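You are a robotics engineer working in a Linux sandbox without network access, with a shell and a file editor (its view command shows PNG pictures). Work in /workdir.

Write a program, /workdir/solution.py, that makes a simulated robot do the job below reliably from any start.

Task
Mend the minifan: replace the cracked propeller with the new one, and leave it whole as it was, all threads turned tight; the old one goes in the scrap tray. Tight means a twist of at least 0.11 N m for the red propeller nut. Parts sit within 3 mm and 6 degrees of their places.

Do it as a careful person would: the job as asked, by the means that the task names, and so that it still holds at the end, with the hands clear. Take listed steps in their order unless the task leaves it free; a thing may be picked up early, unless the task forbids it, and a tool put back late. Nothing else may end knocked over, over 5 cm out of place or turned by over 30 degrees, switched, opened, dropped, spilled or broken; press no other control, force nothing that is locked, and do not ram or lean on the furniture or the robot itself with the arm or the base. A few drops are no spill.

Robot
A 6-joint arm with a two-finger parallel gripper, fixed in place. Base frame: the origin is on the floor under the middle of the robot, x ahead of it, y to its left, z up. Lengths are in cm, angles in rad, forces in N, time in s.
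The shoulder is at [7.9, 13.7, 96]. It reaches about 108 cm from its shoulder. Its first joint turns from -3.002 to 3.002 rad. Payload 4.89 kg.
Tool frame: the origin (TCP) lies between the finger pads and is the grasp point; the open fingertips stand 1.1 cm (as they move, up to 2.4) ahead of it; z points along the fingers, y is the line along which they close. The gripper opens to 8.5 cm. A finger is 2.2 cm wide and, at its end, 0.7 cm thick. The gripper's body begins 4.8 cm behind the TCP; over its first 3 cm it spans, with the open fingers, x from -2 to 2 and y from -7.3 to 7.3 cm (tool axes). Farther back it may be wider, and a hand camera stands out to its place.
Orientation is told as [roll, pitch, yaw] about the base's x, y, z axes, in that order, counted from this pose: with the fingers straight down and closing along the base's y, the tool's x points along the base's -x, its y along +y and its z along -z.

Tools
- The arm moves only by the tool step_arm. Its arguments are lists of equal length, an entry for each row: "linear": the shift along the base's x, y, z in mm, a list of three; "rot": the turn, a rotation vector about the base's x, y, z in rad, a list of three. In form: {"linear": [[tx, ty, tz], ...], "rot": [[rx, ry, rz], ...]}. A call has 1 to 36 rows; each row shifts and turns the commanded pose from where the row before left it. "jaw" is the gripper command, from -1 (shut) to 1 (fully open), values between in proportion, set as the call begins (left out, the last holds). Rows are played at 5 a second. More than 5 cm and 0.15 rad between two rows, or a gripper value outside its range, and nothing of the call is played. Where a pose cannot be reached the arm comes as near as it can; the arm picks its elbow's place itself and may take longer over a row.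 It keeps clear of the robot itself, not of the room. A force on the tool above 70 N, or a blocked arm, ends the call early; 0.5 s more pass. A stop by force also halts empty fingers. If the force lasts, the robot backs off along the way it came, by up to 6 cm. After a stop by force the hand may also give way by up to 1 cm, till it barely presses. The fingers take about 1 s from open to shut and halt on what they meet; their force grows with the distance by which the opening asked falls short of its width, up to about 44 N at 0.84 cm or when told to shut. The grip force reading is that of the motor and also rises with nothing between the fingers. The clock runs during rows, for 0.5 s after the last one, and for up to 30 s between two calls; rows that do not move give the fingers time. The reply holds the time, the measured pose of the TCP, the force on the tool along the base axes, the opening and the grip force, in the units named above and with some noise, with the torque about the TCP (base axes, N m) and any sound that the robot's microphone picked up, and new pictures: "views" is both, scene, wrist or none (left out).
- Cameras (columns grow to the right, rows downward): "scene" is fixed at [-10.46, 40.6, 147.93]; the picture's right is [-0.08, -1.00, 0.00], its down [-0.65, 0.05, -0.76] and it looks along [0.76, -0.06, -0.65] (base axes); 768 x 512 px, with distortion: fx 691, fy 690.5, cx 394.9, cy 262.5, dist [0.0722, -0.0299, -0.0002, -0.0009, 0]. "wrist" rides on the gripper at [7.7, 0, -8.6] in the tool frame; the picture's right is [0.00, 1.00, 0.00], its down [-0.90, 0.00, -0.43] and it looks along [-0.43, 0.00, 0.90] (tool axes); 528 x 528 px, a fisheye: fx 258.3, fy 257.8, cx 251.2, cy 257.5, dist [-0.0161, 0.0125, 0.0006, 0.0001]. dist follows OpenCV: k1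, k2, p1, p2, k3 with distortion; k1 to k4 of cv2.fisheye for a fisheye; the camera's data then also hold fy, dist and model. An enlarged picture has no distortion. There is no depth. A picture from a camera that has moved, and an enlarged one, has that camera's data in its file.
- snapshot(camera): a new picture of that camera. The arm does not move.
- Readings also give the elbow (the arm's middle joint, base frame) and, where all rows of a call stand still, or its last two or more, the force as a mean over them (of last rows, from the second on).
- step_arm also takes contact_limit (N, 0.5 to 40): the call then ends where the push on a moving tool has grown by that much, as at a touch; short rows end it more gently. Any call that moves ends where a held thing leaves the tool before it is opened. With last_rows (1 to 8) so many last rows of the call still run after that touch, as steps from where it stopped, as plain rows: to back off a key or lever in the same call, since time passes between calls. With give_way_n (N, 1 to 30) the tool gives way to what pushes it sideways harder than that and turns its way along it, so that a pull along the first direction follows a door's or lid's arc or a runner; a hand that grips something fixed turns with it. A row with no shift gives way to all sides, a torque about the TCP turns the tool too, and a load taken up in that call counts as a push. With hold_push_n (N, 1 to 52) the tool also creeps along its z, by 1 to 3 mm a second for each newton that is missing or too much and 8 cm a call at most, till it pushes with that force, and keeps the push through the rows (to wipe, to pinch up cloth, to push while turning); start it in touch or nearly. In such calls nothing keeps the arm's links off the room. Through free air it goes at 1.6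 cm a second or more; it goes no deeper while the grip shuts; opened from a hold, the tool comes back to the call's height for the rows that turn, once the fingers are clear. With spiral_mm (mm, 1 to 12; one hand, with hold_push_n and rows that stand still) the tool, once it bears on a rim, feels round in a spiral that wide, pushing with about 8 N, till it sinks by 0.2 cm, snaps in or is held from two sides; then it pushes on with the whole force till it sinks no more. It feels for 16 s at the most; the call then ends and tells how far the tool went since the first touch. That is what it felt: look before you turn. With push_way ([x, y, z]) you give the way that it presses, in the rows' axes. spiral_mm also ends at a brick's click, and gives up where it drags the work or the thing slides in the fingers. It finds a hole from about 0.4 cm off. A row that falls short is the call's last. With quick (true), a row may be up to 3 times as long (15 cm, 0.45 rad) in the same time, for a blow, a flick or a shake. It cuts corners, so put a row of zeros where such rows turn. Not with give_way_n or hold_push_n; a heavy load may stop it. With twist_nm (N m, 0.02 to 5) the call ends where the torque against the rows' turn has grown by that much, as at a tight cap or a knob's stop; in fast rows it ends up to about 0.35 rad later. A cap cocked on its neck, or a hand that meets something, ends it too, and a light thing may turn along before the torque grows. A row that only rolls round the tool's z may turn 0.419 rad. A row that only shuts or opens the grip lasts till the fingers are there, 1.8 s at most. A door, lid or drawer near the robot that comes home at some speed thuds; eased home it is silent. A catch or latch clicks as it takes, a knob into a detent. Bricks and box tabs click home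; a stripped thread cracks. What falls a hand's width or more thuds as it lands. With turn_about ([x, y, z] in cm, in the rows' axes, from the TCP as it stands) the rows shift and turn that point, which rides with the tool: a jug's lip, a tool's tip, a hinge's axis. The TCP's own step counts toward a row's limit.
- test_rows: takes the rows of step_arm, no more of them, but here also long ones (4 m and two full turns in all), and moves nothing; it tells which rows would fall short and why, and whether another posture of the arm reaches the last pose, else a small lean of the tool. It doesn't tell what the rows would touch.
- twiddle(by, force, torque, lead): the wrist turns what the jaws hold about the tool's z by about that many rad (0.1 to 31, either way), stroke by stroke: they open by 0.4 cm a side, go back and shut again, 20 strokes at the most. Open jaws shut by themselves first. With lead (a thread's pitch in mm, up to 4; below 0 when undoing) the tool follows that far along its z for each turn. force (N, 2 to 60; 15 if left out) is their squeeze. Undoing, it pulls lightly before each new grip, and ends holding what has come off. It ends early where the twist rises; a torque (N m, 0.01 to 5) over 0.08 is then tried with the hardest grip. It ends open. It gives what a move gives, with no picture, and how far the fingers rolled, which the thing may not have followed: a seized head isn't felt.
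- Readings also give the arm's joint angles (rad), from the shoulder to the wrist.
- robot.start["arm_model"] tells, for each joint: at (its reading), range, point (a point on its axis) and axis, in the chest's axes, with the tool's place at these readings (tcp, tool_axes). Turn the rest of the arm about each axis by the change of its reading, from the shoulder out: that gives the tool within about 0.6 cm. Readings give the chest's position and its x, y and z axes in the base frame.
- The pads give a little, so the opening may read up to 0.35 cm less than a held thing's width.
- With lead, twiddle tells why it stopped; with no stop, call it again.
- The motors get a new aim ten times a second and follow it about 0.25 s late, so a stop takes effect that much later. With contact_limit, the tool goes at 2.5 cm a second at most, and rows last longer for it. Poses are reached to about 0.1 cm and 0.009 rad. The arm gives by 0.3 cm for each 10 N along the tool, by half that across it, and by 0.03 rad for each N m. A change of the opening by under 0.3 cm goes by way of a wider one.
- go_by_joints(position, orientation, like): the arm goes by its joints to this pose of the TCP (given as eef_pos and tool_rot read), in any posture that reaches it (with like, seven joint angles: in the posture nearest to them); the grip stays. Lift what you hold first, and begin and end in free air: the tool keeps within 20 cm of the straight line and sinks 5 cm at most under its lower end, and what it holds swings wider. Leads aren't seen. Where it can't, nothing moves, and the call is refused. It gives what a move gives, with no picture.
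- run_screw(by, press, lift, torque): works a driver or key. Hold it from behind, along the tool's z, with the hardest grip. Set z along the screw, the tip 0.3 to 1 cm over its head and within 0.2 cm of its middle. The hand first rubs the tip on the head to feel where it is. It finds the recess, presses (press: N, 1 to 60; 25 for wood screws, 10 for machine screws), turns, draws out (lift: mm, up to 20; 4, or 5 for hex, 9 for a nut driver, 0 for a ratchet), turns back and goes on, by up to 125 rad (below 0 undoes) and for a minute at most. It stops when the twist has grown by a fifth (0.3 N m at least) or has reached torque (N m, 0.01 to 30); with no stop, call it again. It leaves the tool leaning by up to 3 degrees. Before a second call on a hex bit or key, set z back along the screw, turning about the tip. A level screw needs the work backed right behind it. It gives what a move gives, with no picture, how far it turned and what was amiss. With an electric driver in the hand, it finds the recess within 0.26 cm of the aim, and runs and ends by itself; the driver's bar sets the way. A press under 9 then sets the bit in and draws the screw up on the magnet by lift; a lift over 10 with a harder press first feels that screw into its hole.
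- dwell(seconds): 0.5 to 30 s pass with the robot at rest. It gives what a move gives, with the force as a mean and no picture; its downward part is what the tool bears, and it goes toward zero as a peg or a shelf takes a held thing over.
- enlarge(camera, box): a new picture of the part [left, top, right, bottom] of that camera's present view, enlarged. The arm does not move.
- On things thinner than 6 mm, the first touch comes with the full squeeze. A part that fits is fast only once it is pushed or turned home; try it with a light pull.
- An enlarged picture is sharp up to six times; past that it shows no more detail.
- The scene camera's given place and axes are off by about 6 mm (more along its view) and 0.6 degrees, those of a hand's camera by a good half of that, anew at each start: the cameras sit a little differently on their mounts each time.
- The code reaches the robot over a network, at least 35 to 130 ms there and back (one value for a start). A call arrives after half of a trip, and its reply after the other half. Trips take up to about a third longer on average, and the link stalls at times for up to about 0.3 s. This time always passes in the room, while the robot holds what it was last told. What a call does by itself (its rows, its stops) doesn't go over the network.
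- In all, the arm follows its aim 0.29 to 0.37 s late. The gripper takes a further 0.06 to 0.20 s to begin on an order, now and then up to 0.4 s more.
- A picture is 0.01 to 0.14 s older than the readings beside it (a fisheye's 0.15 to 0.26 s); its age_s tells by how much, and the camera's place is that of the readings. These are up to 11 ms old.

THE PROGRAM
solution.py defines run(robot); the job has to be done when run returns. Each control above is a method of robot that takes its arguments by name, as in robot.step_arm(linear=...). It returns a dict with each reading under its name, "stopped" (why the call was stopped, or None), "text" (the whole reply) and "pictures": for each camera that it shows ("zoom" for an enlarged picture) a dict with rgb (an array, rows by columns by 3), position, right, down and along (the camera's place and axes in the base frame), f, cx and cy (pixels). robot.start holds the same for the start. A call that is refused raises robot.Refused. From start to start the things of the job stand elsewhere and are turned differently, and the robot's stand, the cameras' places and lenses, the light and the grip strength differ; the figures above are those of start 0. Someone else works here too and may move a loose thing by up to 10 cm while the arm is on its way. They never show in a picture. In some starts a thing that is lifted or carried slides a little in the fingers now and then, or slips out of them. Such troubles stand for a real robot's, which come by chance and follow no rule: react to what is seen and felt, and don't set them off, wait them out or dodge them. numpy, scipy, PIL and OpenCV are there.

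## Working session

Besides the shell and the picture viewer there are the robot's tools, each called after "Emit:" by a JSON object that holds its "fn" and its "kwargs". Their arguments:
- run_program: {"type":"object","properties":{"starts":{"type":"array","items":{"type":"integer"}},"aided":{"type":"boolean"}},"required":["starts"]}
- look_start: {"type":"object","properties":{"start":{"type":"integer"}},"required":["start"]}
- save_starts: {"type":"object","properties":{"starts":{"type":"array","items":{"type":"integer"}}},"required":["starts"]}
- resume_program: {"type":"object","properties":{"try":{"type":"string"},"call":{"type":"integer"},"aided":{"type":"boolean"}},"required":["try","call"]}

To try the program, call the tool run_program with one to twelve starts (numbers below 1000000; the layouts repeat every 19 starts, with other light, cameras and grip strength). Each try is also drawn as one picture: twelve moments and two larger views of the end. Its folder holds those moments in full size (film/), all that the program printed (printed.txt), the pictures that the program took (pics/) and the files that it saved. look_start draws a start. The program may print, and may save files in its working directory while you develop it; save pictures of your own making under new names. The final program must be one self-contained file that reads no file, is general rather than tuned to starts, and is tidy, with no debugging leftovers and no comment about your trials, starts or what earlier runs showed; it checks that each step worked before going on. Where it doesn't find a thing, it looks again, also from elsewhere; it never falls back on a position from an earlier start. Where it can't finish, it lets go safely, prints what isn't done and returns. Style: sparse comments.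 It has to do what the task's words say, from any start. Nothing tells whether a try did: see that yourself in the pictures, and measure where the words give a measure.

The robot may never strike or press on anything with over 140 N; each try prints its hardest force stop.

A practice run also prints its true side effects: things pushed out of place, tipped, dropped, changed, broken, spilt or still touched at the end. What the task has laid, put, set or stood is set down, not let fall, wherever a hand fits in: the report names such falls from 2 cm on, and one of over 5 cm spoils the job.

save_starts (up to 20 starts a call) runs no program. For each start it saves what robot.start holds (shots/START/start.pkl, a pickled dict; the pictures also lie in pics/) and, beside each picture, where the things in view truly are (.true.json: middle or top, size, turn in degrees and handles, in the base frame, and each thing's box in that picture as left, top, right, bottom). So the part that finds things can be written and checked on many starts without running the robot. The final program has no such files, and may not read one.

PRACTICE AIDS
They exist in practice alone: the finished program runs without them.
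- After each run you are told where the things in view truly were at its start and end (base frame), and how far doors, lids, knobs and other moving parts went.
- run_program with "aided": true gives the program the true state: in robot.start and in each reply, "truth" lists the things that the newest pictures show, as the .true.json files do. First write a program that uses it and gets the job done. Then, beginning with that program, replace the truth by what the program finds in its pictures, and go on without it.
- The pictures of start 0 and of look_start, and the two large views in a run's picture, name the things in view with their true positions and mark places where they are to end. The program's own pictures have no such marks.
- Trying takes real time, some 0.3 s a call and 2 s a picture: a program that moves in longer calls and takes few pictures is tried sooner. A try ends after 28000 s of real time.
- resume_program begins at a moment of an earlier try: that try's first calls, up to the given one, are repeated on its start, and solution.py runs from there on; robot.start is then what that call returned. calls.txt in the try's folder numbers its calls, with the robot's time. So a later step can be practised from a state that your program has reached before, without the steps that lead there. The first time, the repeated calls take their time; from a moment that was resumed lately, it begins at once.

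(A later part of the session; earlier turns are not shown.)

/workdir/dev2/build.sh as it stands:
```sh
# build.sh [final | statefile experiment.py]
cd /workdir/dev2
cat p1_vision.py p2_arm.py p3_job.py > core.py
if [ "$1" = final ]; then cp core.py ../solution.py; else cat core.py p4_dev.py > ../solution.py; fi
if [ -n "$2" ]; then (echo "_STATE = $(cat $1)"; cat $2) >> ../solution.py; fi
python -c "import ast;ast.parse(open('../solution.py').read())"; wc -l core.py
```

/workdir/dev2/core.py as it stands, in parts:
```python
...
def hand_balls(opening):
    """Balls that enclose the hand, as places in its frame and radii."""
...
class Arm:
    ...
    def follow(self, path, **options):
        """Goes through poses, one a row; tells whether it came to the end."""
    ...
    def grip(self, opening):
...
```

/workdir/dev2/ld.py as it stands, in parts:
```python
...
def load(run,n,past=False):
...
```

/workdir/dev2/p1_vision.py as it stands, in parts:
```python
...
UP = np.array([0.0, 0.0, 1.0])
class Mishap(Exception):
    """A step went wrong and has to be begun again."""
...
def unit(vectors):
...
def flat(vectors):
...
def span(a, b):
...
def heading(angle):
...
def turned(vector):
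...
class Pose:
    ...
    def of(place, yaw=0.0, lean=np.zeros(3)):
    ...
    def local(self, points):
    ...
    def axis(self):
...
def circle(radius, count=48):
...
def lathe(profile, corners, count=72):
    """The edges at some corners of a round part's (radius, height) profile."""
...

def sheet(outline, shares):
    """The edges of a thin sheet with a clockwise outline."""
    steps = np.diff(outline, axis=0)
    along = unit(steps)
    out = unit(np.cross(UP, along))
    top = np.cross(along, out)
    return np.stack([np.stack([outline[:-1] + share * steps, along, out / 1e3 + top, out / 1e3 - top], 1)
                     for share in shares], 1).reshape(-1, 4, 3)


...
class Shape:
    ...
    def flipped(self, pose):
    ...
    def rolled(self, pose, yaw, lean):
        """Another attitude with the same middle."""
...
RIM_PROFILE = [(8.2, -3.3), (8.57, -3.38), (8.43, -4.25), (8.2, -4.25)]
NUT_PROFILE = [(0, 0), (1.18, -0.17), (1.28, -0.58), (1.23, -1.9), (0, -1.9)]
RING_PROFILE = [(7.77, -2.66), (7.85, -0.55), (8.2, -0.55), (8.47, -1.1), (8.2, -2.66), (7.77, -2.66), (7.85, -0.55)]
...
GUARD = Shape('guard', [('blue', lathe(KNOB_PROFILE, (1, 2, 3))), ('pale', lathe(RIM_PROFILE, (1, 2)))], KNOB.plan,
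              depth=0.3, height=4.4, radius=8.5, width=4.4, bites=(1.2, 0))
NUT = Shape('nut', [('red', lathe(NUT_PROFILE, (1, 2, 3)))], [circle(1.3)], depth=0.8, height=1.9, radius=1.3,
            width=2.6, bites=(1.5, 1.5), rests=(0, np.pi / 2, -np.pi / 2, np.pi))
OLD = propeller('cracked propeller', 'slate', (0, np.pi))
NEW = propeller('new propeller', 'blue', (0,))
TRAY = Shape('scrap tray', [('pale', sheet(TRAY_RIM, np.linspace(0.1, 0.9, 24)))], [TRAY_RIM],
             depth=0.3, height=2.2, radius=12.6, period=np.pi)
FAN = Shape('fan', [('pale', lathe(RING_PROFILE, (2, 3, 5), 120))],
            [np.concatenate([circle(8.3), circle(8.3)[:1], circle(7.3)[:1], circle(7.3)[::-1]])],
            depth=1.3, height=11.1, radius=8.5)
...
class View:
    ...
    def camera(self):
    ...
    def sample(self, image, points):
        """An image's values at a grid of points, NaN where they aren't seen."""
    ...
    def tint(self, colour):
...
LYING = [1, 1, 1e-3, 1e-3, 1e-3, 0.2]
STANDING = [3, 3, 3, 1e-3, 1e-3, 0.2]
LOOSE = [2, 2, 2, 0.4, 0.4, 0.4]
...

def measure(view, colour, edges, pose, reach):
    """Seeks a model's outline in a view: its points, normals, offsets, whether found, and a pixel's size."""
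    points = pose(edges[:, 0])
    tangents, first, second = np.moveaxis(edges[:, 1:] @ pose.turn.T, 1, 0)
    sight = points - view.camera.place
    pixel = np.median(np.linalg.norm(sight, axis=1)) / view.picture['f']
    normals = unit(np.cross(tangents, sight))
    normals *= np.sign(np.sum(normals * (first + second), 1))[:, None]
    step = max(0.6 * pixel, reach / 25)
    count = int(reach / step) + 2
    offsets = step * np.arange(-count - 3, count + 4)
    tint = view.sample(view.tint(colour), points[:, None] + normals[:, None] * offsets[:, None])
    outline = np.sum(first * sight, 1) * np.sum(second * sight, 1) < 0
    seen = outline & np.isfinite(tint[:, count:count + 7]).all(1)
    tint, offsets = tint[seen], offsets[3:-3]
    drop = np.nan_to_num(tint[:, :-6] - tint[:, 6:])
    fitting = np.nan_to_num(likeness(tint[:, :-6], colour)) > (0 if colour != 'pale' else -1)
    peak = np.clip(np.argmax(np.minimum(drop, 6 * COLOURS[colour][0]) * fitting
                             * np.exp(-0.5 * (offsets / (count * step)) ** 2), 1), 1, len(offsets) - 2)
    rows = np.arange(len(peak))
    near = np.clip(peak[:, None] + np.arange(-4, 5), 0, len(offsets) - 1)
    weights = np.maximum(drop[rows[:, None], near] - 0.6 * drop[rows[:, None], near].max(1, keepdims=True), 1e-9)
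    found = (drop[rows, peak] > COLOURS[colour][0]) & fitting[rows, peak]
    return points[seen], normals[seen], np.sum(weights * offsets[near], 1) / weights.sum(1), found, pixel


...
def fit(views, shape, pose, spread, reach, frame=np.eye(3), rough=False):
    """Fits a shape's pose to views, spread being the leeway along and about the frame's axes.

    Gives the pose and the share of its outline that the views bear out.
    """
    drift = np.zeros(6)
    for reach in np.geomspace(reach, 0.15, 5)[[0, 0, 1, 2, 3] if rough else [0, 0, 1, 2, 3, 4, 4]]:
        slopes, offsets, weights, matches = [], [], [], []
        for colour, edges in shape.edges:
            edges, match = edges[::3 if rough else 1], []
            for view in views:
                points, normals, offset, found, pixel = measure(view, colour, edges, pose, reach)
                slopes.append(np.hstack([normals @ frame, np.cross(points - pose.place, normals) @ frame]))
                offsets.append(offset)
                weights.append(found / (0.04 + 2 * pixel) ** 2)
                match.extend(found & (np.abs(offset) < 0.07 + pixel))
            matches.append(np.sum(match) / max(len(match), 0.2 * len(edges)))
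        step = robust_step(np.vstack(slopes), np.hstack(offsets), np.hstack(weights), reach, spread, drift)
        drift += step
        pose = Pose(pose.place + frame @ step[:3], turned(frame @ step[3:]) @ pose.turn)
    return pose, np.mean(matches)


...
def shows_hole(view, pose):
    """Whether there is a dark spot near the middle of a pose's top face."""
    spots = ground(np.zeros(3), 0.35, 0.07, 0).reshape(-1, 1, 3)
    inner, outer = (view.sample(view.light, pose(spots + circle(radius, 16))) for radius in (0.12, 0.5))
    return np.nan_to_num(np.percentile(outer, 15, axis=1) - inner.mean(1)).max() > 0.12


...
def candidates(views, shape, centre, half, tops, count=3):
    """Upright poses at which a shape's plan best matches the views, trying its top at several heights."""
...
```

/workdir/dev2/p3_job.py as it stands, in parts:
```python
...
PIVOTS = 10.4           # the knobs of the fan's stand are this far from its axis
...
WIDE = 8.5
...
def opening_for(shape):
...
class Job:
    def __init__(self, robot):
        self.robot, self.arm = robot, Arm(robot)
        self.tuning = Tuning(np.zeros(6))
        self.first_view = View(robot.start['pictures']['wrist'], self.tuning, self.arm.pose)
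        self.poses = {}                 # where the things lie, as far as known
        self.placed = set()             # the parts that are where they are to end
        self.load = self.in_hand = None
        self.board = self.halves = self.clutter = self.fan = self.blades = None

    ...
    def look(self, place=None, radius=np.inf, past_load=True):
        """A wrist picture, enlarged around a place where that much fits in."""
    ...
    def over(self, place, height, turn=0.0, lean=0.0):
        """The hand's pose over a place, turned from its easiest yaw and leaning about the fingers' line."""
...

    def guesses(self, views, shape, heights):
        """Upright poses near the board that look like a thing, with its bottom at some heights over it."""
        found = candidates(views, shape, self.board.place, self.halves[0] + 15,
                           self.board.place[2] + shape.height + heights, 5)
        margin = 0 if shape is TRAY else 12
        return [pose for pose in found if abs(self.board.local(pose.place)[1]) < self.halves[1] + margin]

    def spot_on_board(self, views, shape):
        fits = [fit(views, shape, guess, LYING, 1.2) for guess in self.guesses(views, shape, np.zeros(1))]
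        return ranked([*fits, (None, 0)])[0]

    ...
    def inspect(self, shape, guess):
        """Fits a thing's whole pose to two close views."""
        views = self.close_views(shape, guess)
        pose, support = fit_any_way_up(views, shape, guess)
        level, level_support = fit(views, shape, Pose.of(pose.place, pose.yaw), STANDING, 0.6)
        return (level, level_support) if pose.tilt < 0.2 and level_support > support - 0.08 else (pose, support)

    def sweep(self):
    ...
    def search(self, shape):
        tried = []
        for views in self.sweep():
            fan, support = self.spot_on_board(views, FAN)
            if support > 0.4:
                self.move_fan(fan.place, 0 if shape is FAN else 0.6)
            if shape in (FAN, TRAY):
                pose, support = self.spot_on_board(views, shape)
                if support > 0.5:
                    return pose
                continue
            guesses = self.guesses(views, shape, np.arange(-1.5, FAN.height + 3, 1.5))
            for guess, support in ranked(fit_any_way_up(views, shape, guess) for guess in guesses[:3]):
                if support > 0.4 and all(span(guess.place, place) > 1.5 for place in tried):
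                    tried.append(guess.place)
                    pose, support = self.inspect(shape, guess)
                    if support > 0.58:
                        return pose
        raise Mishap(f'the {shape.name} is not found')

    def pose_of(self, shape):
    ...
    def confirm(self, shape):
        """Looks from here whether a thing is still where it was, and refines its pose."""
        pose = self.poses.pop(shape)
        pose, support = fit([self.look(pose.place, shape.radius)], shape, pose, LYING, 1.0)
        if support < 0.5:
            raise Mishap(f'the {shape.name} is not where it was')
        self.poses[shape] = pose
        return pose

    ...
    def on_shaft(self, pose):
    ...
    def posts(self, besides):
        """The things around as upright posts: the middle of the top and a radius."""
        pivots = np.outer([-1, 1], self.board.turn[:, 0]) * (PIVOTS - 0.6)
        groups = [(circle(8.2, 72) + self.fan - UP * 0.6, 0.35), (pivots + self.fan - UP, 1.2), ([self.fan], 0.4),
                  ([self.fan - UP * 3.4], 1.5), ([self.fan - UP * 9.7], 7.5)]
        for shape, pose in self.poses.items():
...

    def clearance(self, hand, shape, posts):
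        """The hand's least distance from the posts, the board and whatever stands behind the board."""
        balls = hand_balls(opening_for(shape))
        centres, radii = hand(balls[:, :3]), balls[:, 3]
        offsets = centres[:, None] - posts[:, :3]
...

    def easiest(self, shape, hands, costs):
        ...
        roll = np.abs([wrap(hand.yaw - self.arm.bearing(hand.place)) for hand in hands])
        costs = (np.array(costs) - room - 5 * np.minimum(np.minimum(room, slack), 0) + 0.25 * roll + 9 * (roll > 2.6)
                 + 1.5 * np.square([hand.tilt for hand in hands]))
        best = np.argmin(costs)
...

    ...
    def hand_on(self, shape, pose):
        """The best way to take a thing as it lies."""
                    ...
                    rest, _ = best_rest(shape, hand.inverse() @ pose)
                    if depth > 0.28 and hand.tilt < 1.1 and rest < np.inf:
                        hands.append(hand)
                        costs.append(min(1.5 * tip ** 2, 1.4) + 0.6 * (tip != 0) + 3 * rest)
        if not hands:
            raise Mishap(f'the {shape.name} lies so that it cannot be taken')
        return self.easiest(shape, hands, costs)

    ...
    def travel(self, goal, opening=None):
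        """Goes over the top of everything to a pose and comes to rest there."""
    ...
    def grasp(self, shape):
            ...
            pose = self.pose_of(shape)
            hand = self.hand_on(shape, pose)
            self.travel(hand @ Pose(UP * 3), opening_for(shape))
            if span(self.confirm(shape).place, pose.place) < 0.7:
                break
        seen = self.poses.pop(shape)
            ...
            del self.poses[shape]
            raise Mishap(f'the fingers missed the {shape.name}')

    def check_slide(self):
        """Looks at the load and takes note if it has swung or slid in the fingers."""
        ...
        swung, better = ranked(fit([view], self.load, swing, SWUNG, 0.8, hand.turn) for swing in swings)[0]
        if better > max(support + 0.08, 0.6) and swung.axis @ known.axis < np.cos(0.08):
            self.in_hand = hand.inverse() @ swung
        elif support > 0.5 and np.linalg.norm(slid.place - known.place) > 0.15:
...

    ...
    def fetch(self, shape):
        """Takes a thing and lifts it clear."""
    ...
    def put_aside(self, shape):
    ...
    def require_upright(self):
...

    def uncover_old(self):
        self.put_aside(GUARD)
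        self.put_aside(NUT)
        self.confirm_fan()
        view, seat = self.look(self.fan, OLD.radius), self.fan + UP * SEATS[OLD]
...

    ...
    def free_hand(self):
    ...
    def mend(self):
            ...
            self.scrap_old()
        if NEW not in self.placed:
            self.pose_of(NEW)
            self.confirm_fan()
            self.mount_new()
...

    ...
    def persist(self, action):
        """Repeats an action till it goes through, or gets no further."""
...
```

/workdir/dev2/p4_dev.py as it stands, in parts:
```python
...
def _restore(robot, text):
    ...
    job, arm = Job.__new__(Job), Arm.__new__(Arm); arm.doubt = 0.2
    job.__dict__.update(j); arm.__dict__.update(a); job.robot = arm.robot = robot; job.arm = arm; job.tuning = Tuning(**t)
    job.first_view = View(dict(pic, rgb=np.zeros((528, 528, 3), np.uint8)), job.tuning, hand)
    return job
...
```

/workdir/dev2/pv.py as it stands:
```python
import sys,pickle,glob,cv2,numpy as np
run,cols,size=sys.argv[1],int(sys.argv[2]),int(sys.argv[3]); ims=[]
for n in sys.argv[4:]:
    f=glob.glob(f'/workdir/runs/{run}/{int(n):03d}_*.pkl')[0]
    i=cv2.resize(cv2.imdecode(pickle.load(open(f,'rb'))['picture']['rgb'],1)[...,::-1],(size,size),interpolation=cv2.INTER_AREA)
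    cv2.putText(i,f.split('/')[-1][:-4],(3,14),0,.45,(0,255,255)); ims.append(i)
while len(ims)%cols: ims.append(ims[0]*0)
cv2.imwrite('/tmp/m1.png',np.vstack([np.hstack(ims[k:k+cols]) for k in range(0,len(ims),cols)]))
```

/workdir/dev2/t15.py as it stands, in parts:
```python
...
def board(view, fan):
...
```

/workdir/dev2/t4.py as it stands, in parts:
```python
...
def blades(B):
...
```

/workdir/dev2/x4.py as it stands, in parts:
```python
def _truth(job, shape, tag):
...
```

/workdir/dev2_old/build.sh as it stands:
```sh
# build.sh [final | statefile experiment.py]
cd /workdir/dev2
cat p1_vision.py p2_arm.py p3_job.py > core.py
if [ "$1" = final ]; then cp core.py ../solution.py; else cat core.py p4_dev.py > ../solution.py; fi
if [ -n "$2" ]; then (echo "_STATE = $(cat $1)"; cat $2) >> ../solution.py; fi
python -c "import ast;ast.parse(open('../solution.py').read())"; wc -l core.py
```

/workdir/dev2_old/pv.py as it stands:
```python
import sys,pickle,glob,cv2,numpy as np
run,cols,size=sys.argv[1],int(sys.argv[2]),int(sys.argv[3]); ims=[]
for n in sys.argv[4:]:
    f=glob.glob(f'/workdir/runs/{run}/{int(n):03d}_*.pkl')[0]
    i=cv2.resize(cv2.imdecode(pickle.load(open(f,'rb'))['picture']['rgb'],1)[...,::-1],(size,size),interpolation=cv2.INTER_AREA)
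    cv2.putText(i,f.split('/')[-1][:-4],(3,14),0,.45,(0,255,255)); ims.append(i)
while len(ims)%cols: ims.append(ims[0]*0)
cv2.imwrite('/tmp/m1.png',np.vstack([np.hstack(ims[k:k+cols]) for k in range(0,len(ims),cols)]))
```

```bash
cd /workdir/dev2 && python - <<'E'
s=open('p1_vision.py').read()
s=s.replace("inner.mean(1)).max() > 0.12","inner.mean(1)).max() > 0.15")
open('p1_vision.py','w').write(s)
s=open('p3_job.py').read()
def rep(a,b):
    global s
    assert s.count(a)==1,(s.count(a),a)
    s=s.replace(a,b)
rep('''        self.placed = set()             # the parts that are where they are to end
''','''        self.placed = set()             # the parts that are where they are to end
        self.misses = []                # the hand's poses in the grasps that have just failed
''')
rep('''    def guesses(self, views, shape, heights):
        """Upright poses near the board that look like a thing, with its bottom at some heights over it."""
        found = candidates(views, shape, self.board.place, self.halves[0] + 15,
                           self.board.place[2] + shape.height + heights, 5)
        margin = 0 if shape is TRAY else 12
        return [pose for pose in found if abs(self.board.local(pose.place)[1]) < self.halves[1] + margin]

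    def spot_on_board(self, views, shape):
        fits = [fit(views, shape, guess, LYING, 1.2) for guess in self.guesses(views, shape, np.zeros(1))]
''','''    def guesses(self, views, shape, heights):
        """Upright poses near the board that look like a thing, with its bottom at some heights over it."""
        found = candidates(views, shape, self.board.place, self.halves[0] + 15,
                           self.board.place[2] + shape.height + np.array(heights), 5)
        margin = 0 if shape is TRAY else 12
        return [pose for pose in found if abs(self.board.local(pose.place)[1]) < self.halves[1] + margin][:3]

    def spot_on_board(self, views, shape):
        fits = [fit(views, shape, guess, LYING, 1.2) for guess in self.guesses(views, shape, [0])]
''')
rep('''        level, level_support = fit(views, shape, Pose.of(pose.place, pose.yaw), STANDING, 0.6)
        return (level, level_support) if pose.tilt < 0.2 and level_support > support - 0.08 else (pose, support)
''','''        rest = min(np.abs(shape.rests), key=lambda tilt: abs(tilt - pose.tilt))
        resting = fit(views, shape, shape.rolled(pose, pose.yaw, rest * unit(pose.lean)), STANDING, 0.6)
        return resting if abs(rest - pose.tilt) < 0.4 and resting[1] > support - 0.08 else (pose, support)

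    def tell_ends(self, pose):
        """Looks for the nut's hole, since its outline does not tell top from bottom."""
        bearing = self.arm.bearing(pose.place)
        end = max(pose, NUT.flipped(pose), key=lambda end: end.axis @ (3 * UP - heading(bearing)))
        x, y, _ = 0.05 * heading(bearing) - end.axis
        place = end.place + 0.7 * (self.ceiling - end.place[2]) * end.axis
        self.travel(Pose.of(flat(place) + UP * self.ceiling, np.arctan2(y, x)), WIDE)
        return NUT.flipped(end) if shows_hole(self.look(end.place, NUT.radius), end) else end
''')
rep('''            guesses = self.guesses(views, shape, np.arange(-1.5, FAN.height + 3, 1.5))
            for guess, support in ranked(fit_any_way_up(views, shape, guess) for guess in guesses[:3]):
''','''            tops = self.fan[2] + shape.height + np.arange(-7.5, 2, 1.5)
            guesses = [*self.guesses(views, shape, [-1, 0.5, 2]),
                       *candidates(views, shape, self.fan, PIVOTS + shape.radius, tops, 2)]
            for guess, support in ranked(fit_any_way_up(views, shape, guess) for guess in guesses):
''')
rep('''                    if support > 0.58:
                        return pose
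''','''                    if support > 0.58:
                        return self.tell_ends(pose) if shape is NUT else pose
''')
rep('''        pose, support = fit([self.look(pose.place, shape.radius)], shape, pose, LYING, 1.0)
''','''        pose, support = fit([self.look(pose(-UP * shape.depth), shape.radius + 0.3)], shape, pose, LYING, 1.0)
''')
rep("([self.fan - UP * 3.4], 1.5)","([self.fan - UP * 3.6], 2.7)")
rep('''        """The hand's least distance from the posts, the board and whatever stands behind the board."""
        balls = hand_balls(opening_for(shape))
''','''        """The hand's least distance, on its way in, from the posts, the board and whatever stands behind it."""
        balls = hand_balls(opening_for(shape))
        balls = np.vstack([balls + [0, 0, back, 0] for back in (0, 1.5, 3)])
''')
rep('''        costs = (np.array(costs) - room - 5 * np.minimum(np.minimum(room, slack), 0) + 0.25 * roll + 9 * (roll > 2.6)
''','''        costs = (np.array(costs) - room - 15 * np.minimum(np.minimum(room, slack), 0) + 0.25 * roll + 9 * (roll > 2.6)
''')
rep('''                    if depth > 0.28 and hand.tilt < 1.1 and rest < np.inf:
                        hands.append(hand)
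                        costs.append(min(1.5 * tip ** 2, 1.4) + 0.6 * (tip != 0) + 3 * rest)
''','''                    if depth > 0.28 and hand.tilt < 1.1 and rest < np.inf:
                        misses = sum(span(hand.place, miss.place) < 1.5 and np.sum(hand.turn * miss.turn) > 2.7
                                     for miss in self.misses)
                        hands.append(hand)
                        costs.append(min(1.5 * tip ** 2, 1.4) + 0.6 * (tip != 0) + 3 * rest + 3 * misses)
''')
rep('''            hand = self.hand_on(shape, pose)
            self.travel(hand @ Pose(UP * 3), opening_for(shape))
''','''            hand = self.hand_on(shape, pose)
            self.misses.append(hand)
            self.travel(hand @ Pose(UP * 3), opening_for(shape))
''')
rep('''            raise Mishap(f'the fingers missed the {shape.name}')
''','''            raise Mishap(f'the fingers missed the {shape.name}')
        self.misses = []
''')
rep('''        if better > max(support + 0.08, 0.6) and swung.axis @ known.axis < np.cos(0.08):
''','''        if self.load is not NUT and better > max(support + 0.08, 0.6) and swung.axis @ known.axis < np.cos(0.08):
''')
rep('''    def uncover_old(self):
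        self.put_aside(GUARD)
        self.put_aside(NUT)
''','''    def nut_at_hand(self):
        """Whether the nut is seen, and has not fallen in among the blades."""
        try:
            pose = self.pose_of(NUT)
        except Mishap:
            return False
        return self.on_shaft(pose) or span(pose.place, self.fan) > FAN.radius or pose.place[2] < self.fan[2] - 6

    def rescue_nut(self):
        if span(self.pose_of(NEW).place, self.fan) < FAN.radius:
            self.placed.discard(NEW)
            self.put_aside(NEW)
        self.put_aside(NUT)

    def uncover_old(self):
        self.put_aside(GUARD)
        if self.nut_at_hand():
            self.put_aside(NUT)
''')
rep('''        if NEW not in self.placed:
            self.pose_of(NEW)
''','''        if not self.nut_at_hand():
            self.rescue_nut()
        if NEW not in self.placed:
            self.pose_of(NEW)
''')
open('p3_job.py','w').write(s)
s=open('p4_dev.py').read()
s=s.replace("job.__dict__.update(j);","job.misses = []; job.__dict__.update(j);")
open('p4_dev.py','w').write(s)
E
cat x_drop.py > x4.py; cat >> x4.py <<'E'
def _in_cage(job, u, v, h=None):
    U, V = np.array([1, -1, 0]) / 2 ** .5, np.array([1, 1, 0]) / 2 ** .5
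    print('######## CAGE', u, v, h)
    def get():
        job.free_hand(); job.fetch(NUT); job.require_upright(); return True
    if not job.persist(get): return False
    job.travel(job.over(job.fan + u * U + v * V, h or job.ceiling))
    job.arm.grip(3.6); job.arm.follow([job.arm.aim] * 12); job.load = None
    _truth(job, NUT, 'landed')
    def back():
        job.free_hand()
        if not job.nut_at_hand(): job.rescue_nut()
        job.put_aside(NUT)
        if job.poses[NUT].tilt > 0.15: raise Mishap('not upright yet')
        return True
    ok = job.persist(back)
    _truth(job, NUT, 'recovered' if ok else 'FAILED')
    return ok
def _experiment(job):
    global ATTEMPTS
    ATTEMPTS = 6
    for u, v, h in ((3.5, -1, None), (-4, 3, None), (1, 0.5, 88), (6, 3, None), (0, -5, None)):
        if not _in_cage(job, u, v, h): break
E
sh build.sh ../runs/016_start9/state_149_start_nut.txt x4.py
```

```text
1202 core.py
```

Emit:
{"fn": "resume_program", "kwargs": {"try": "016_start9", "call": 149, "aided": true}}

```text
start 9: the program ran to its end; ended at 550 s after 129 calls; force stops 0; side effects: none; picture: runs/020_start9/film.png
truly, at the start (base frame, cm): new propeller middle [76.3, 52.7, 74.1], turned -45.0 degrees; red propeller nut middle [61.8, 67.6, 84.1], turned -45.0 degrees; small wire guard middle [61.8, 67.6, 85.0], turned -45.0 degrees; cracked propeller middle [61.8, 67.2, 81.9], turned -45.0 degrees; scrap tray top [88.0, 38.6, 73.3], turned -45.0 degrees
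truly, at the end (base frame, cm): new propeller middle [64.1, 50.0, 74.1], turned -53.0 degrees; red propeller nut middle [61.3, 62.3, 81.2], turned -56.0 degrees; small wire guard middle [42.0, 79.3, 75.1], turned -30.0 degrees; cracked propeller middle [88.1, 38.0, 74.5], turned -69.0 degrees; scrap tray top [88.3, 38.3, 73.3], turned -44.0 degrees; desk minifan middle [61.8, 67.6, 78.4], turned -44.0 degrees; repair board middle [65.4, 61.2, 72.4], turned -45.0 degrees; steel parts dish middle [67.8, 84.9, 73.3], turned -45.0 degrees; right table drawer middle [78.5, 50.6, 61.1], slid to 0.0 (shut 0.0, open 30.0); minifan leaflet middle [99.1, 58.8, 85.3], turned -45.0 degrees; scrap tray middle [88.3, 38.3, 74.0], turned -44.0 degrees; guard nut middle [57.2, 101.1, 72.8], turned -45.0 degrees
truly, parts that move: right table drawer slides from 0 (shut) to 300 (open) mm: 0 at the start, 0 to 0 on the way, 0 at the end
 y0.41 e[0.08,-0.12,0.01] F[0.3,-0.7,0.1] T-0.01 w4.20  
  PIC 40 confirm<grasp
    fit confirm<grasp nut [60.62,61.84,81.31] moved [0.04,0.04,0.0] tilt 90.0 q 0.14 ERR [-0.68,-0.46,-1.79] truetilt 87
Trying again: the nut is not where it was.
 518.3 sweep<search n4  [59.27,58.62,100.04] y0.41 e[-0.16,0.14,0.04] F[0.3,0.3,1.2] T0.02 w4.20  
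 521.4 travel<sweep n12 j [57.52,64.97,99.96] y0.74 e[0.1,-0.01,-0.04] F[0.7,0.1,-0.4] T-0.02 w8.52  
  PIC 41 sweep<search
 523.6 travel<sweep n7 j [68.53,53.76,100.47] y0.55 e[-0.15,-0.08,0.47] F[0.5,0.5,0.3] T0.03 w8.52  
  PIC 42 sweep<search
    fit spot_on_board<search fan [61.6,67.59,84.0] moved [0.01,-0.26,0.0] tilt 0.0 q 0.83 ERR [-0.2,-0.01,-0.0] truetilt 0
    ANY search<pose_of nut [61.39,62.34,82.15] from [64.4,63.3,73.8] axis [-0.08,-0.2,0.98] tilt 12.6 q 0.74 ERR [0.09,0.04,-0.95] truetilt 87
    ANY search<pose_of nut [61.31,62.41,82.19] from [61.2,66.1,73.8] axis [-0.19,-0.15,0.97] tilt 13.8 q 0.74 ERR [0.01,0.11,-0.91] truetilt 87
    ANY search<pose_of nut [60.57,61.96,80.99] from [61.6,62.6,81.4] axis [-0.84,-0.53,-0.13] tilt 97.6 q 0.82 ERR [-0.73,-0.34,-2.11] truetilt 87
    ANY search<pose_of nut [61.31,62.25,82.03] from [60.6,61.6,85.9] axis [-0.19,-0.27,0.94] tilt 19.4 q 0.79 ERR [0.01,-0.05,-1.07] truetilt 87
 534.5 travel<close_views n8  [60.25,61.93,91.54] y-0.01 e[-0.32,-0.03,0.24] F[0.3,-0.4,-0.8] T0.00 w8.52  
  PIC 43 close_views<inspect
 538.1 travel<close_views n14  [60.56,61.9,91.43] y1.39 e[-0.01,-0.06,0.13] F[0.0,0.7,-0.2] T-0.02 w8.52  
  PIC 44 close_views<inspect
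    ANY inspect<search nut [61.73,62.67,80.2] from [60.6,62.0,81.0] axis [0.27,0.2,-0.94] tilt 160.7 q 0.76 ERR [0.43,0.37,-2.9] truetilt 87
    fit inspect<search nut [61.34,62.37,80.15] moved [-0.18,-0.14,-0.01] tilt 180.0 q 0.53 ERR [0.04,0.07,-2.95] truetilt 87
 543.3 travel<tell_ends n9 j [59.51,61.11,91.38] y0.64 e[0.01,0.09,0.08] F[0.1,0.0,0.6] T0.03 w8.52  
  PIC 45 tell_ends<search
 546.0 travel<grasp n7 j [60.63,62.99,91.36] y1.24 e[0.03,-0.02,0.06] F[-0.5,0.3,0.1] T-0.01 w4.24  
 549.4 travel<grasp n5 cj [60.57,62.84,86.33] y1.24 e[-0.03,-0.17,0.23] F[-0.6,-0.3,0.5] T0.00 w4.24  
  PIC 46 confirm<grasp
    fit confirm<grasp nut [61.25,62.44,82.0] moved [0.02,0.14,0.0] tilt 19.3 q 0.43 ERR [-0.05,0.14,-1.1] truetilt 87
Trying again: the nut is not where it was.
## FAILED [('red propeller nut', 'uv', '[3.3,-4.1]', [61.3, 62.3, 81.2], 87, -56.0), ('desk minifan', 'uv', '[-0.1,0.0]', [61.8, 67.6, 78.4], 0, -44.0)]
```

```bash
cd /workdir && grep -E '^##|Trying|Traceback|Error|SLIDE|ANY insp|fit conf|fit insp' runs/020_start9/printed.txt | cut -c1-190 | head -90
```

```text
######## CAGE 3.5 -1 None
    fit confirm<grasp nut [75.42,41.89,74.8] moved [0.02,0.02,0.0] tilt 0.0 q 0.96 ERR [-0.08,0.09,-0.0] truetilt 0
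## landed [('red propeller nut', 'uv', '[3.3,-4.1]', [61.3, 62.3, 81.2], 87, -56.0), ('desk minifan', 'uv', '[-0.1,0.0]', [61.8, 67.6, 78.4], 0, -44.0)]
    ANY inspect<search nut [62.3,62.98,81.32] from [61.8,62.6,80.2] axis [0.82,0.58,0.04] tilt 87.6 q 0.51 ERR [1.0,0.68,-1.78] truetilt 87
    fit inspect<search nut [62.25,62.99,81.3] moved [-0.05,0.01,0.01] tilt 90.0 q 0.49 ERR [0.95,0.69,-1.8] truetilt 87
    fit confirm<grasp new propeller [61.73,67.63,83.09] moved [-0.04,0.08,0.0] tilt 0.0 q 0.94 ERR [-0.03,0.06,-0.01] truetilt 0
    SLIDE new propeller [0.04,0.0,-1.54] tilt 0.1 was [0.04,0.0,-1.54] true [0.06,0.0,-1.55] 0
    fit confirm<set_down new propeller [64.19,50.32,75.3] moved [-0.14,0.03,0.0] tilt 0.1 q 0.97 ERR [-0.03,-0.04,-0.0] truetilt 0
    ANY inspect<search nut [61.73,62.66,80.16] from [60.4,61.9,81.6] axis [0.26,0.18,-0.95] tilt 161.4 q 0.78 ERR [0.43,0.36,-2.94] truetilt 87
    fit inspect<search nut [61.36,62.4,80.12] moved [-0.16,-0.12,-0.01] tilt 180.0 q 0.54 ERR [0.06,0.1,-2.98] truetilt 87
    fit confirm<grasp nut [61.28,62.47,81.97] moved [0.06,0.14,0.0] tilt 18.6 q 0.44 ERR [-0.02,0.17,-1.13] truetilt 87
Trying again: the nut is not where it was.
    ANY inspect<search nut [61.71,62.69,80.13] from [60.9,61.8,80.7] axis [0.23,0.21,-0.95] tilt 161.9 q 0.74 ERR [0.41,0.39,-2.97] truetilt 87
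    fit inspect<search nut [61.37,62.38,80.1] moved [-0.15,-0.14,0.01] tilt 180.0 q 0.51 ERR [0.07,0.08,-3.0] truetilt 87
    fit confirm<grasp nut [61.4,62.01,81.94] moved [0.14,-0.29,-0.0] tilt 18.1 q 0.44 ERR [0.1,-0.29,-1.16] truetilt 87
Trying again: the nut is not where it was.
    ANY inspect<search nut [61.69,62.66,80.11] from [61.3,62.2,82.1] axis [0.22,0.18,-0.96] tilt 163.6 q 0.75 ERR [0.39,0.36,-2.99] truetilt 87
    fit inspect<search nut [61.37,62.38,80.07] moved [-0.15,-0.13,-0.0] tilt 180.0 q 0.53 ERR [0.07,0.08,-3.03] truetilt 87
    fit confirm<grasp nut [61.25,62.36,81.93] moved [-0.03,0.05,0.0] tilt 16.4 q 0.42 ERR [-0.05,0.06,-1.17] truetilt 87
Trying again: the nut is not where it was.
    ANY inspect<search nut [62.28,62.98,81.3] from [62.3,63.3,80.9] axis [0.81,0.58,-0.0] tilt 90.1 q 0.64 ERR [0.98,0.68,-1.8] truetilt 87
    fit inspect<search nut [62.28,62.98,81.3] moved [-0.0,0.0,0.0] tilt 90.0 q 0.64 ERR [0.98,0.68,-1.8] truetilt 87
    fit confirm<grasp nut [60.71,61.68,81.3] moved [-0.02,-0.19,-0.0] tilt 90.0 q 0.57 ERR [-0.59,-0.62,-1.8] truetilt 87
Trying again: the fingers met something over the nut.
    ANY inspect<search nut [60.55,61.79,81.36] from [60.6,61.9,80.8] axis [-0.82,-0.57,-0.03] tilt 91.7 q 0.70 ERR [-0.75,-0.51,-1.74] truetilt 87
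    fit inspect<search nut [60.57,61.8,81.31] moved [0.03,0.01,-0.07] tilt 90.0 q 0.71 ERR [-0.73,-0.5,-1.79] truetilt 87
    fit confirm<grasp nut [60.62,61.84,81.31] moved [0.04,0.04,0.0] tilt 90.0 q 0.14 ERR [-0.68,-0.46,-1.79] truetilt 87
Trying again: the nut is not where it was.
    ANY inspect<search nut [61.73,62.67,80.2] from [60.6,62.0,81.0] axis [0.27,0.2,-0.94] tilt 160.7 q 0.76 ERR [0.43,0.37,-2.9] truetilt 87
    fit inspect<search nut [61.34,62.37,80.15] moved [-0.18,-0.14,-0.01] tilt 180.0 q 0.53 ERR [0.04,0.07,-2.95] truetilt 87
    fit confirm<grasp nut [61.25,62.44,82.0] moved [0.02,0.14,0.0] tilt 19.3 q 0.43 ERR [-0.05,0.14,-1.1] truetilt 87
Trying again: the nut is not where it was.
## FAILED [('red propeller nut', 'uv', '[3.3,-4.1]', [61.3, 62.3, 81.2], 87, -56.0), ('desk minifan', 'uv', '[-0.1,0.0]', [61.8, 67.6, 78.4], 0, -44.0)]
```

```bash
cd /workdir && grep -nE 'PIC' runs/020_start9/printed.txt | cut -c1-60 | tr '\n' ';' | tr -s ' '; python dev2/pv.py 020_start9 4 380 13 14 15 16 31 32 33 34 37 38 39 40; grep -B6 'met something' runs/020_start9/printed.txt | cut -c1-190
```

```text
4: PIC 1 confirm<grasp;16: PIC 2 sweep<search;18: PIC 3 sweep<search;25: PIC 4 close_views<inspect;27: PIC 5 close_views<inspect;31: PIC 6 sweep<search;37: PIC 7 sweep<search;42: PIC 8 confirm<grasp;51: PIC 9 check_slide<set_down;58: PIC 10 confirm<set_down;62: PIC 11 sweep<search;64: PIC 12 sweep<search;71: PIC 13 close_views<inspect;73: PIC 14 close_views<inspect;77: PIC 15 tell_ends<search;80: PIC 16 confirm<grasp;85: PIC 17 sweep<search;87: PIC 18 sweep<search;94: PIC 19 close_views<inspect;96: PIC 20 close_views<inspect;100: PIC 21 tell_ends<search;103: PIC 22 confirm<grasp;108: PIC 23 sweep<search;110: PIC 24 sweep<search;117: PIC 25 close_views<inspect;119: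 PIC 26 close_views<inspect;123: PIC 27 tell_ends<search;126: PIC 28 confirm<grasp;131: PIC 29 sweep<search;133: PIC 30 sweep<search;140: PIC 31 close_views<inspect;142: PIC 32 close_views<inspect;146: PIC 33 tell_ends<search;149: PIC 34 confirm<grasp;157: PIC 35 sweep<search;159: PIC 36 sweep<search;166: PIC 37 close_views<inspect;168: PIC 38 close_views<inspect;172: PIC 39 tell_ends<search;175: PIC 40 confirm<grasp;180: PIC 41 sweep<search;182: PIC 42 sweep<search;189: PIC 43 close_views<inspect;191: PIC 44 close_views<inspect;195: PIC 45 tell_ends<search;198: PIC 46 confirm<grasp; 480.8 travel<grasp n5 cj [59.54,64.8,85.11] y0.62 e[-0.13,0.18,0.05] F[-0.9,1.1,0.4] T-0.02 w4.20  
  PIC 34 confirm<grasp
    fit confirm<grasp nut [60.71,61.68,81.3] moved [-0.02,-0.19,-0.0] tilt 90.0 q 0.57 ERR [-0.59,-0.62,-1.8] truetilt 87
 481.8 grasp<fetch n1  [59.82,64.17,84.52] y0.62 e[-0.09,0.15,0.1] F[0.1,0.3,-0.2] T0.00 w4.20  
 483.6 grasp<fetch n5 c [60.56,63.17,83.2] y0.62 e[-0.07,0.27,0.53] F[0.4,0.9,0.3] T0.04 w4.14 row 5: the force on the tool  
 484.7 grasp<fetch n1  [59.61,64.35,85.12] y0.62 e[-0.04,-0.07,0.06] F[-0.3,1.3,0.2] T0.00 w4.21  
Trying again: the fingers met something over the nut.
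```

View /tmp/m1.png

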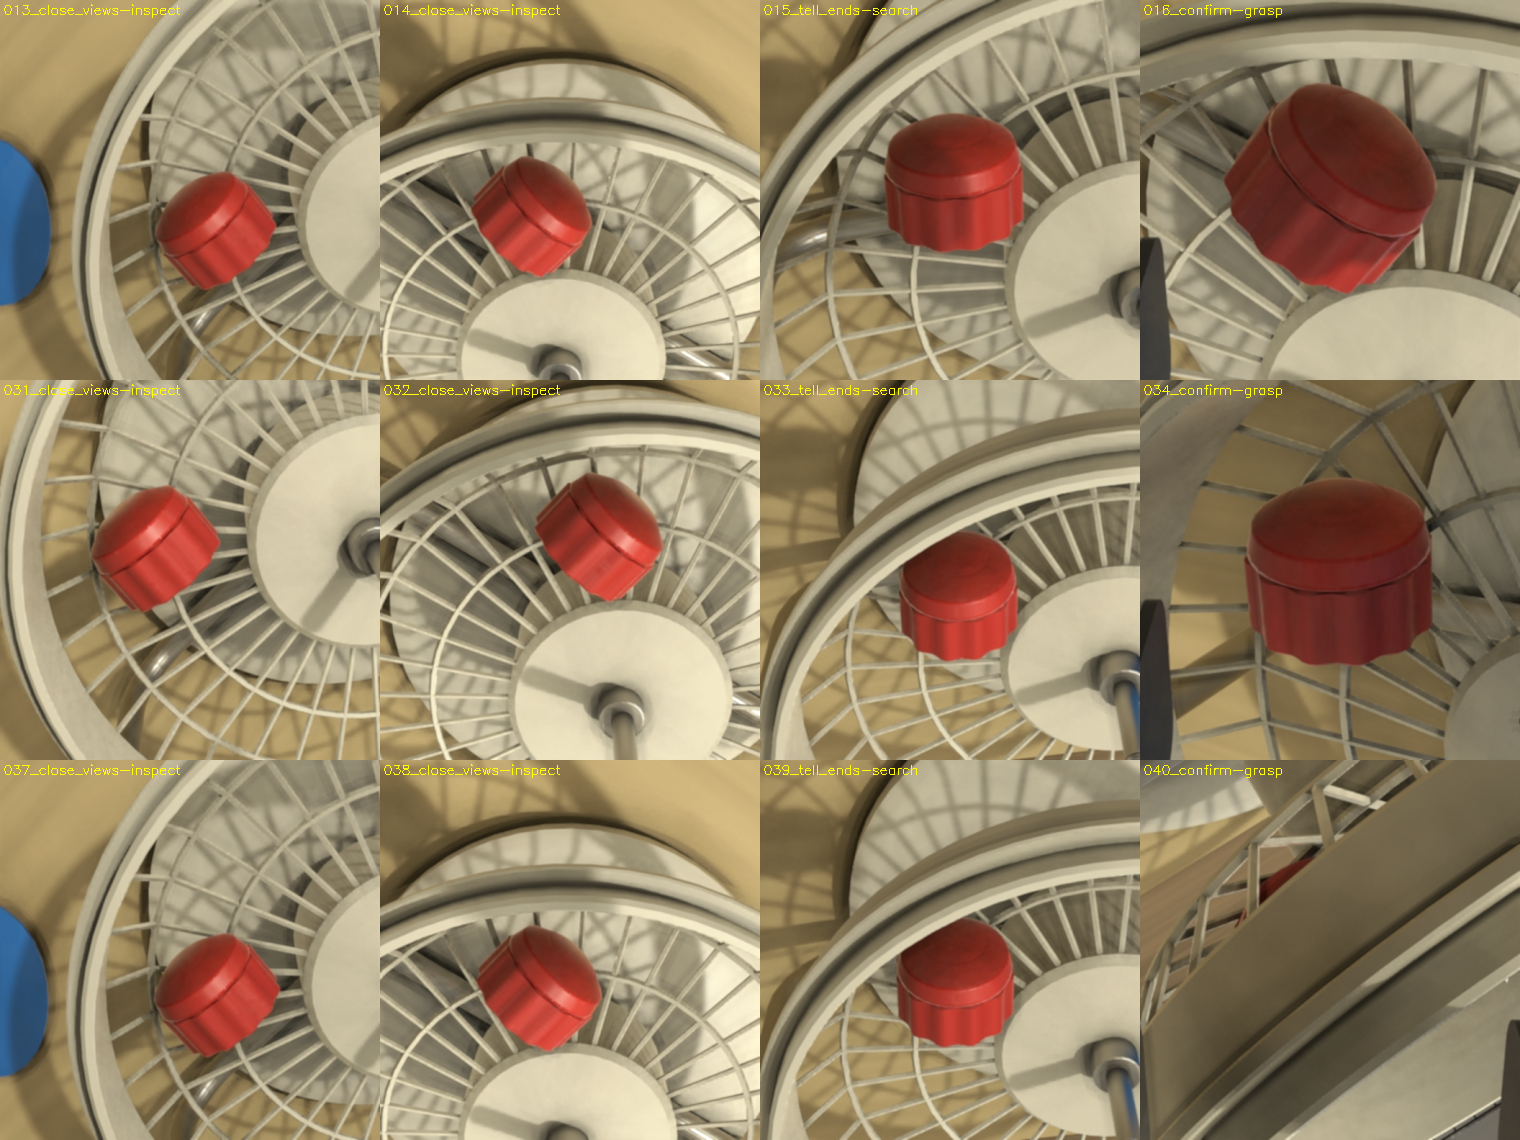

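```bash
cd /workdir/dev2 && cat > u13.py <<'E'
from ld import *
ims=[]
for run,n,grp,g in (('018_start9',9,(4,5,6,7,8,9,10,13,14),Pose.of([71.8,42.9,74.2],0,np.cross(UP,[-.85,.53,0])*np.pi/2)),('018_start9',19,(18,19,20,21,22,23,24),Pose.of([71.9,42.3,74.2],0,np.cross(UP,[-.92,-.38,0])*np.pi/2)),('018_start9',20,(18,19,20,21,22,23,24),Pose.of([71.9,42.3,74.2],0,np.cross(UP,[-.92,-.38,0])*np.pi/2))):
    vs=[load(run,k) for k in grp]; p,q=fit(vs,NUT,g,LOOSE,1.0); v=load(run,n)
    side=unit(np.cross(p.axis,v.camera.place-p.place))
    a=np.arange(-1.7,1.7,.01); z=np.arange(.6,-2.4,-.01)
    G=p.place+a[None,:,None]*side+z[:,None,None]*p.axis
    rgb=np.dstack([np.nan_to_num(v.sample(np.float32(v.picture['rgb'][...,c]),G)) for c in (2,1,0)]).astype(np.uint8)
    t=np.nan_to_num(v.sample(v.tint('red'),G)); m=t>(np.median(t[100:200,100:240])+np.median(t[:20]))/2
    rows=np.flatnonzero(m.any(1)); print('top %.2f bottom %.2f'%(z[rows[0]],z[rows[-1]]))
    print([(round(z[i]-z[rows[0]],2),round(m[i].sum()*.005,2)) for i in list(rows[:70:5])+list(rows[70::15])])
    ims.append(cv2.resize(rgb,None,fx=1.5,fy=1.5))
cv2.imwrite('/tmp/m1.png',np.hstack(ims))
E
python u13.py | sed 's/np.float64//g'
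```

```text
top 0.08 bottom -1.90
[((0.0), (0.22)), ((-0.05), (0.7)), ((-0.1), (0.78)), ((-0.15), (0.88)), ((-0.2), (0.96)), ((-0.25), (1.06)), ((-0.3), (1.14)), ((-0.35), (1.18)), ((-0.4), (1.14)), ((-0.45), (1.16)), ((-0.5), (1.18)), ((-0.55), (1.2)), ((-0.6), (1.25)), ((-0.65), (1.26)), ((-0.7), (1.26)), ((-0.85), (1.32)), ((-1.0), (1.32)), ((-1.15), (1.32)), ((-1.3), (1.33)), ((-1.45), (1.32)), ((-1.6), (1.32)), ((-1.75), (1.32)), ((-1.9), (1.25))]
top 0.02 bottom -2.03
[((0.0), (0.31)), ((-0.05), (0.7)), ((-0.1), (0.78)), ((-0.15), (0.87)), ((-0.2), (0.96)), ((-0.25), (1.06)), ((-0.3), (1.16)), ((-0.35), (1.18)), ((-0.4), (1.1)), ((-0.45), (1.08)), ((-0.5), (1.09)), ((-0.55), (1.1)), ((-0.6), (1.11)), ((-0.65), (1.13)), ((-0.7), (1.27)), ((-0.85), (1.33)), ((-1.0), (1.32)), ((-1.15), (1.32)), ((-1.3), (1.32)), ((-1.45), (1.32)), ((-1.6), (1.32)), ((-1.75), (1.32)), ((-1.9), (1.26)), ((-2.05), (0.12))]
top -0.00 bottom -2.10
[((0.0), (0.1)), ((-0.05), (0.72)), ((-0.1), (0.81)), ((-0.15), (0.9)), ((-0.2), (0.98)), ((-0.25), (1.07)), ((-0.3), (1.15)), ((-0.35), (1.19)), ((-0.4), (1.2)), ((-0.45), (1.22)), ((-0.5), (1.17)), ((-0.55), (1.18)), ((-0.6), (1.18)), ((-0.65), (1.19)), ((-0.7), (1.26)), ((-0.85), (1.32)), ((-1.0), (1.32)), ((-1.15), (1.32)), ((-1.3), (1.32)), ((-1.45), (1.32)), ((-1.6), (1.32)), ((-1.75), (1.32)), ((-1.9), (1.28)), ((-2.05), (0.82))]
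```

View /tmp/m1.png

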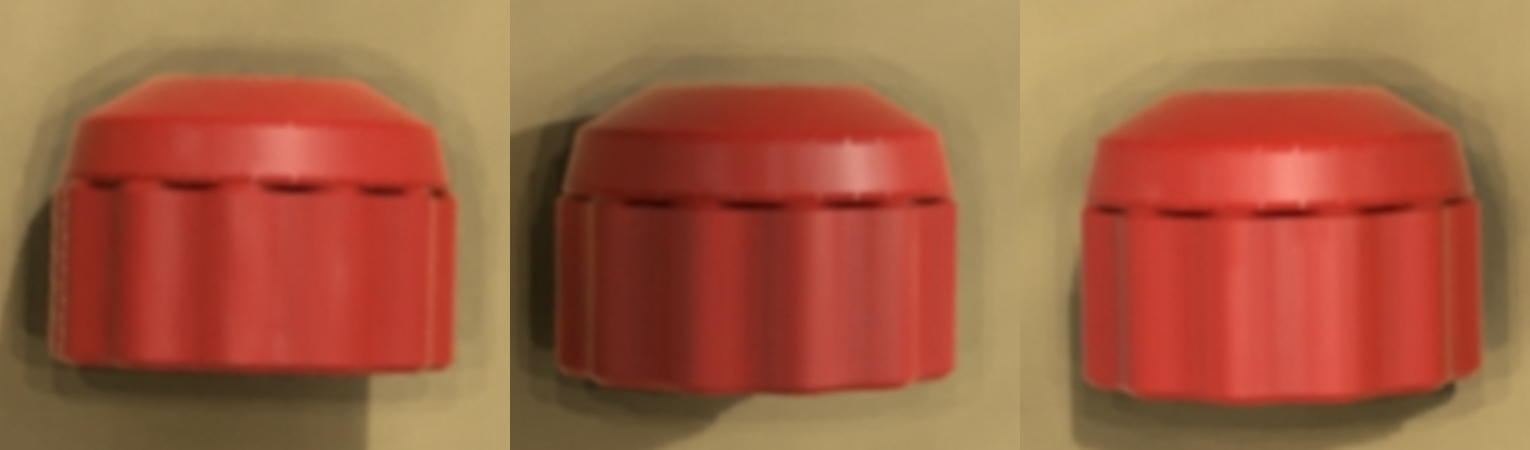

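```bash
cd /workdir/dev2 && cp core.py /tmp/core_before.py && python - <<'E'
s=open('p1_vision.py').read()
def rep(a,b):
    global s
    assert s.count(a)==1,(s.count(a),a)
    s=s.replace(a,b)
rep('''def sheet(outline, shares):''','''def flanks(profile, step=0.13, count=19):
    """The edges down the sides of a round part, which is taken to be faceted."""
    out, edges = circle(1, count), []
    for (r, z), (dr, dz) in zip(profile, np.diff(profile, axis=0)):
        faces = [unit(dr * UP - dz * out @ turned(UP * side * np.pi / count)) for side in (-1, 1)]
        edges += [np.stack([(r + share * dr) * out + (z + share * dz) * UP, unit(dr * out + dz * UP), *faces], 1)
                  for share in np.arange(0.5, np.hypot(dr, dz) / step) * step / np.hypot(dr, dz)]
    return np.concatenate(edges)


def sheet(outline, shares):''')
rep("NUT_PROFILE = [(0, 0), (1.18, -0.17), (1.28, -0.58), (1.23, -1.9), (0, -1.9)]","NUT_PROFILE = [(0, 0), (0.67, 0), (1.17, -0.28), (1.3, -0.72), (1.25, -1.9), (0, -1.9)]\nNUT_EDGES = np.vstack([lathe(NUT_PROFILE, (1, 2, 3, 4)), flanks(NUT_PROFILE[1:-1])])")
rep('''NUT = Shape('nut', [('red', lathe(NUT_PROFILE, (1, 2, 3)))], [circle(1.3)], depth=0.8, height=1.9, radius=1.3,
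            width=2.6,''','''NUT = Shape('nut', [('red', NUT_EDGES)], [circle(1.3)], depth=0.9, height=1.9, radius=1.3,
            width=2.6,''')
rep('''    """Seeks a model's outline in a view: its points, normals, offsets, whether found, and a pixel's size."""
    points = pose(edges[:, 0])
    tangents, first, second = np.moveaxis(edges[:, 1:] @ pose.turn.T, 1, 0)
    sight = points - view.camera.place
''','''    """Seeks an outline in a view: its points, normals, offsets, whether found, and a pixel's size."""
    edges = outline(view, edges, pose)
    points = pose(edges[:, 0])
    tangents, first, second = np.moveaxis(edges[:, 1:] @ pose.turn.T, 1, 0)
    sight = points - view.camera.place
''')
rep('''def measure(view, colour''','''def outline(view, edges, pose):
    """The edge points at which one face looks toward the camera and the other away."""
    sight = edges[:, :1] - pose.local(view.camera.place)
    return edges[np.prod(np.sum(edges[:, 2:] * sight, 2), 1) < 0]


def measure(view, colour''')
rep('''    outline = np.sum(first * sight, 1) * np.sum(second * sight, 1) < 0
    seen = outline & np.isfinite''','''    seen = np.isfinite''')
rep("max(len(match), 0.2 * len(edges))","max(len(match), 0.35 * len(outline(view, edges, pose)))")
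rep('''def sheet(outline, shares):
    """The edges of a thin sheet with a clockwise outline."""
    steps = np.diff(outline, axis=0)''','''def sheet(border, shares):
    """The edges of a thin sheet with a clockwise border."""
    steps = np.diff(border, axis=0)''')
rep("[outline[:-1] + share","[border[:-1] + share")
open('p1_vision.py','w').write(s)
E
sh build.sh; cat > u14.py <<'E'
from ld import *
T=[('020_start9',g,[61.3,62.3,81.2],[-.82,-.57,0]) for g in ((13,14),(19,20),(25,26),(31,32),(37,38),(43,44),(4,5))]
T+=[('019_start9',(39,40),[60.9,63,81.2],[-.92,-.39,0]),('018_start9',(8,9),[72.6,42.4,74.2],[-.85,.53,0]),('018_start9',(13,14),[72.6,42.4,74.2],[-.85,.53,0]),('018_start9',(22,23),[72.6,42.6,74.2],[-.92,-.38,0]),('018_start9',(31,32),[73.6,42.5,73.85],[0,0,1]),('016_start6',(31,32),[74.18,40.84,73.85],[0,0,1]),('016_start11',(15,16),[83.45,39,74.25],[0,0,1]),('016_start9',(33,34),[61.85,67.55,84.05],[0,0,1])]
for run,g,c,a in T:
    vs=[load(run,n) for n in g]; t=time.time()
    p,q=fit_any_way_up(vs,NUT,Pose(np.array(c)+[.3,-.2,1.2]))
    print(run,g,'err',r(p(-UP*.95)-c),'angle %.0f'%np.degrees(np.arccos(np.clip(p.axis@unit(np.array(a,float)),-1,1))),'q %.2f'%q,'%.1fs'%(time.time()-t))
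E
python u14.py
```

```text
1219 core.py
020_start9 (13, 14) err [0.03,0.08,0.26] angle 69 q 0.76 1.0s
020_start9 (19, 20) err [0.23,0.18,0.14] angle 177 q 0.75 1.1s
020_start9 (25, 26) err [0.06,0.06,0.26] angle 69 q 0.68 1.0s
020_start9 (31, 32) err [0.2,0.21,0.28] angle 158 q 0.73 1.0s
020_start9 (37, 38) err [0.05,0.09,0.3] angle 70 q 0.69 1.3s
020_start9 (43, 44) err [0.18,0.17,0.27] angle 178 q 0.75 1.6s
020_start9 (4, 5) err [0.25,0.2,0.25] angle 159 q 0.68 1.3s
019_start9 (39, 40) err [-0.02,0.04,0.13] angle 2 q 0.88 1.2s
018_start9 (8, 9) err [-0.01,-0.02,0.24] angle 2 q 0.93 1.3s
018_start9 (13, 14) err [0.01,-0.01,0.19] angle 0 q 0.93 1.8s
018_start9 (22, 23) err [-0.03,0.03,0.08] angle 0 q 0.76 1.7s
018_start9 (31, 32) err [-0.0,0.15,-0.1] angle 160 q 0.87 1.1s
016_start6 (31, 32) err [0.03,0.05,0.31] angle 12 q 0.82 1.1s
016_start11 (15, 16) err [-0.02,0.06,-0.31] angle 172 q 0.91 1.7s
016_start9 (33, 34) err [-0.07,-0.04,-0.26] angle 173 q 0.90 1.3s
```

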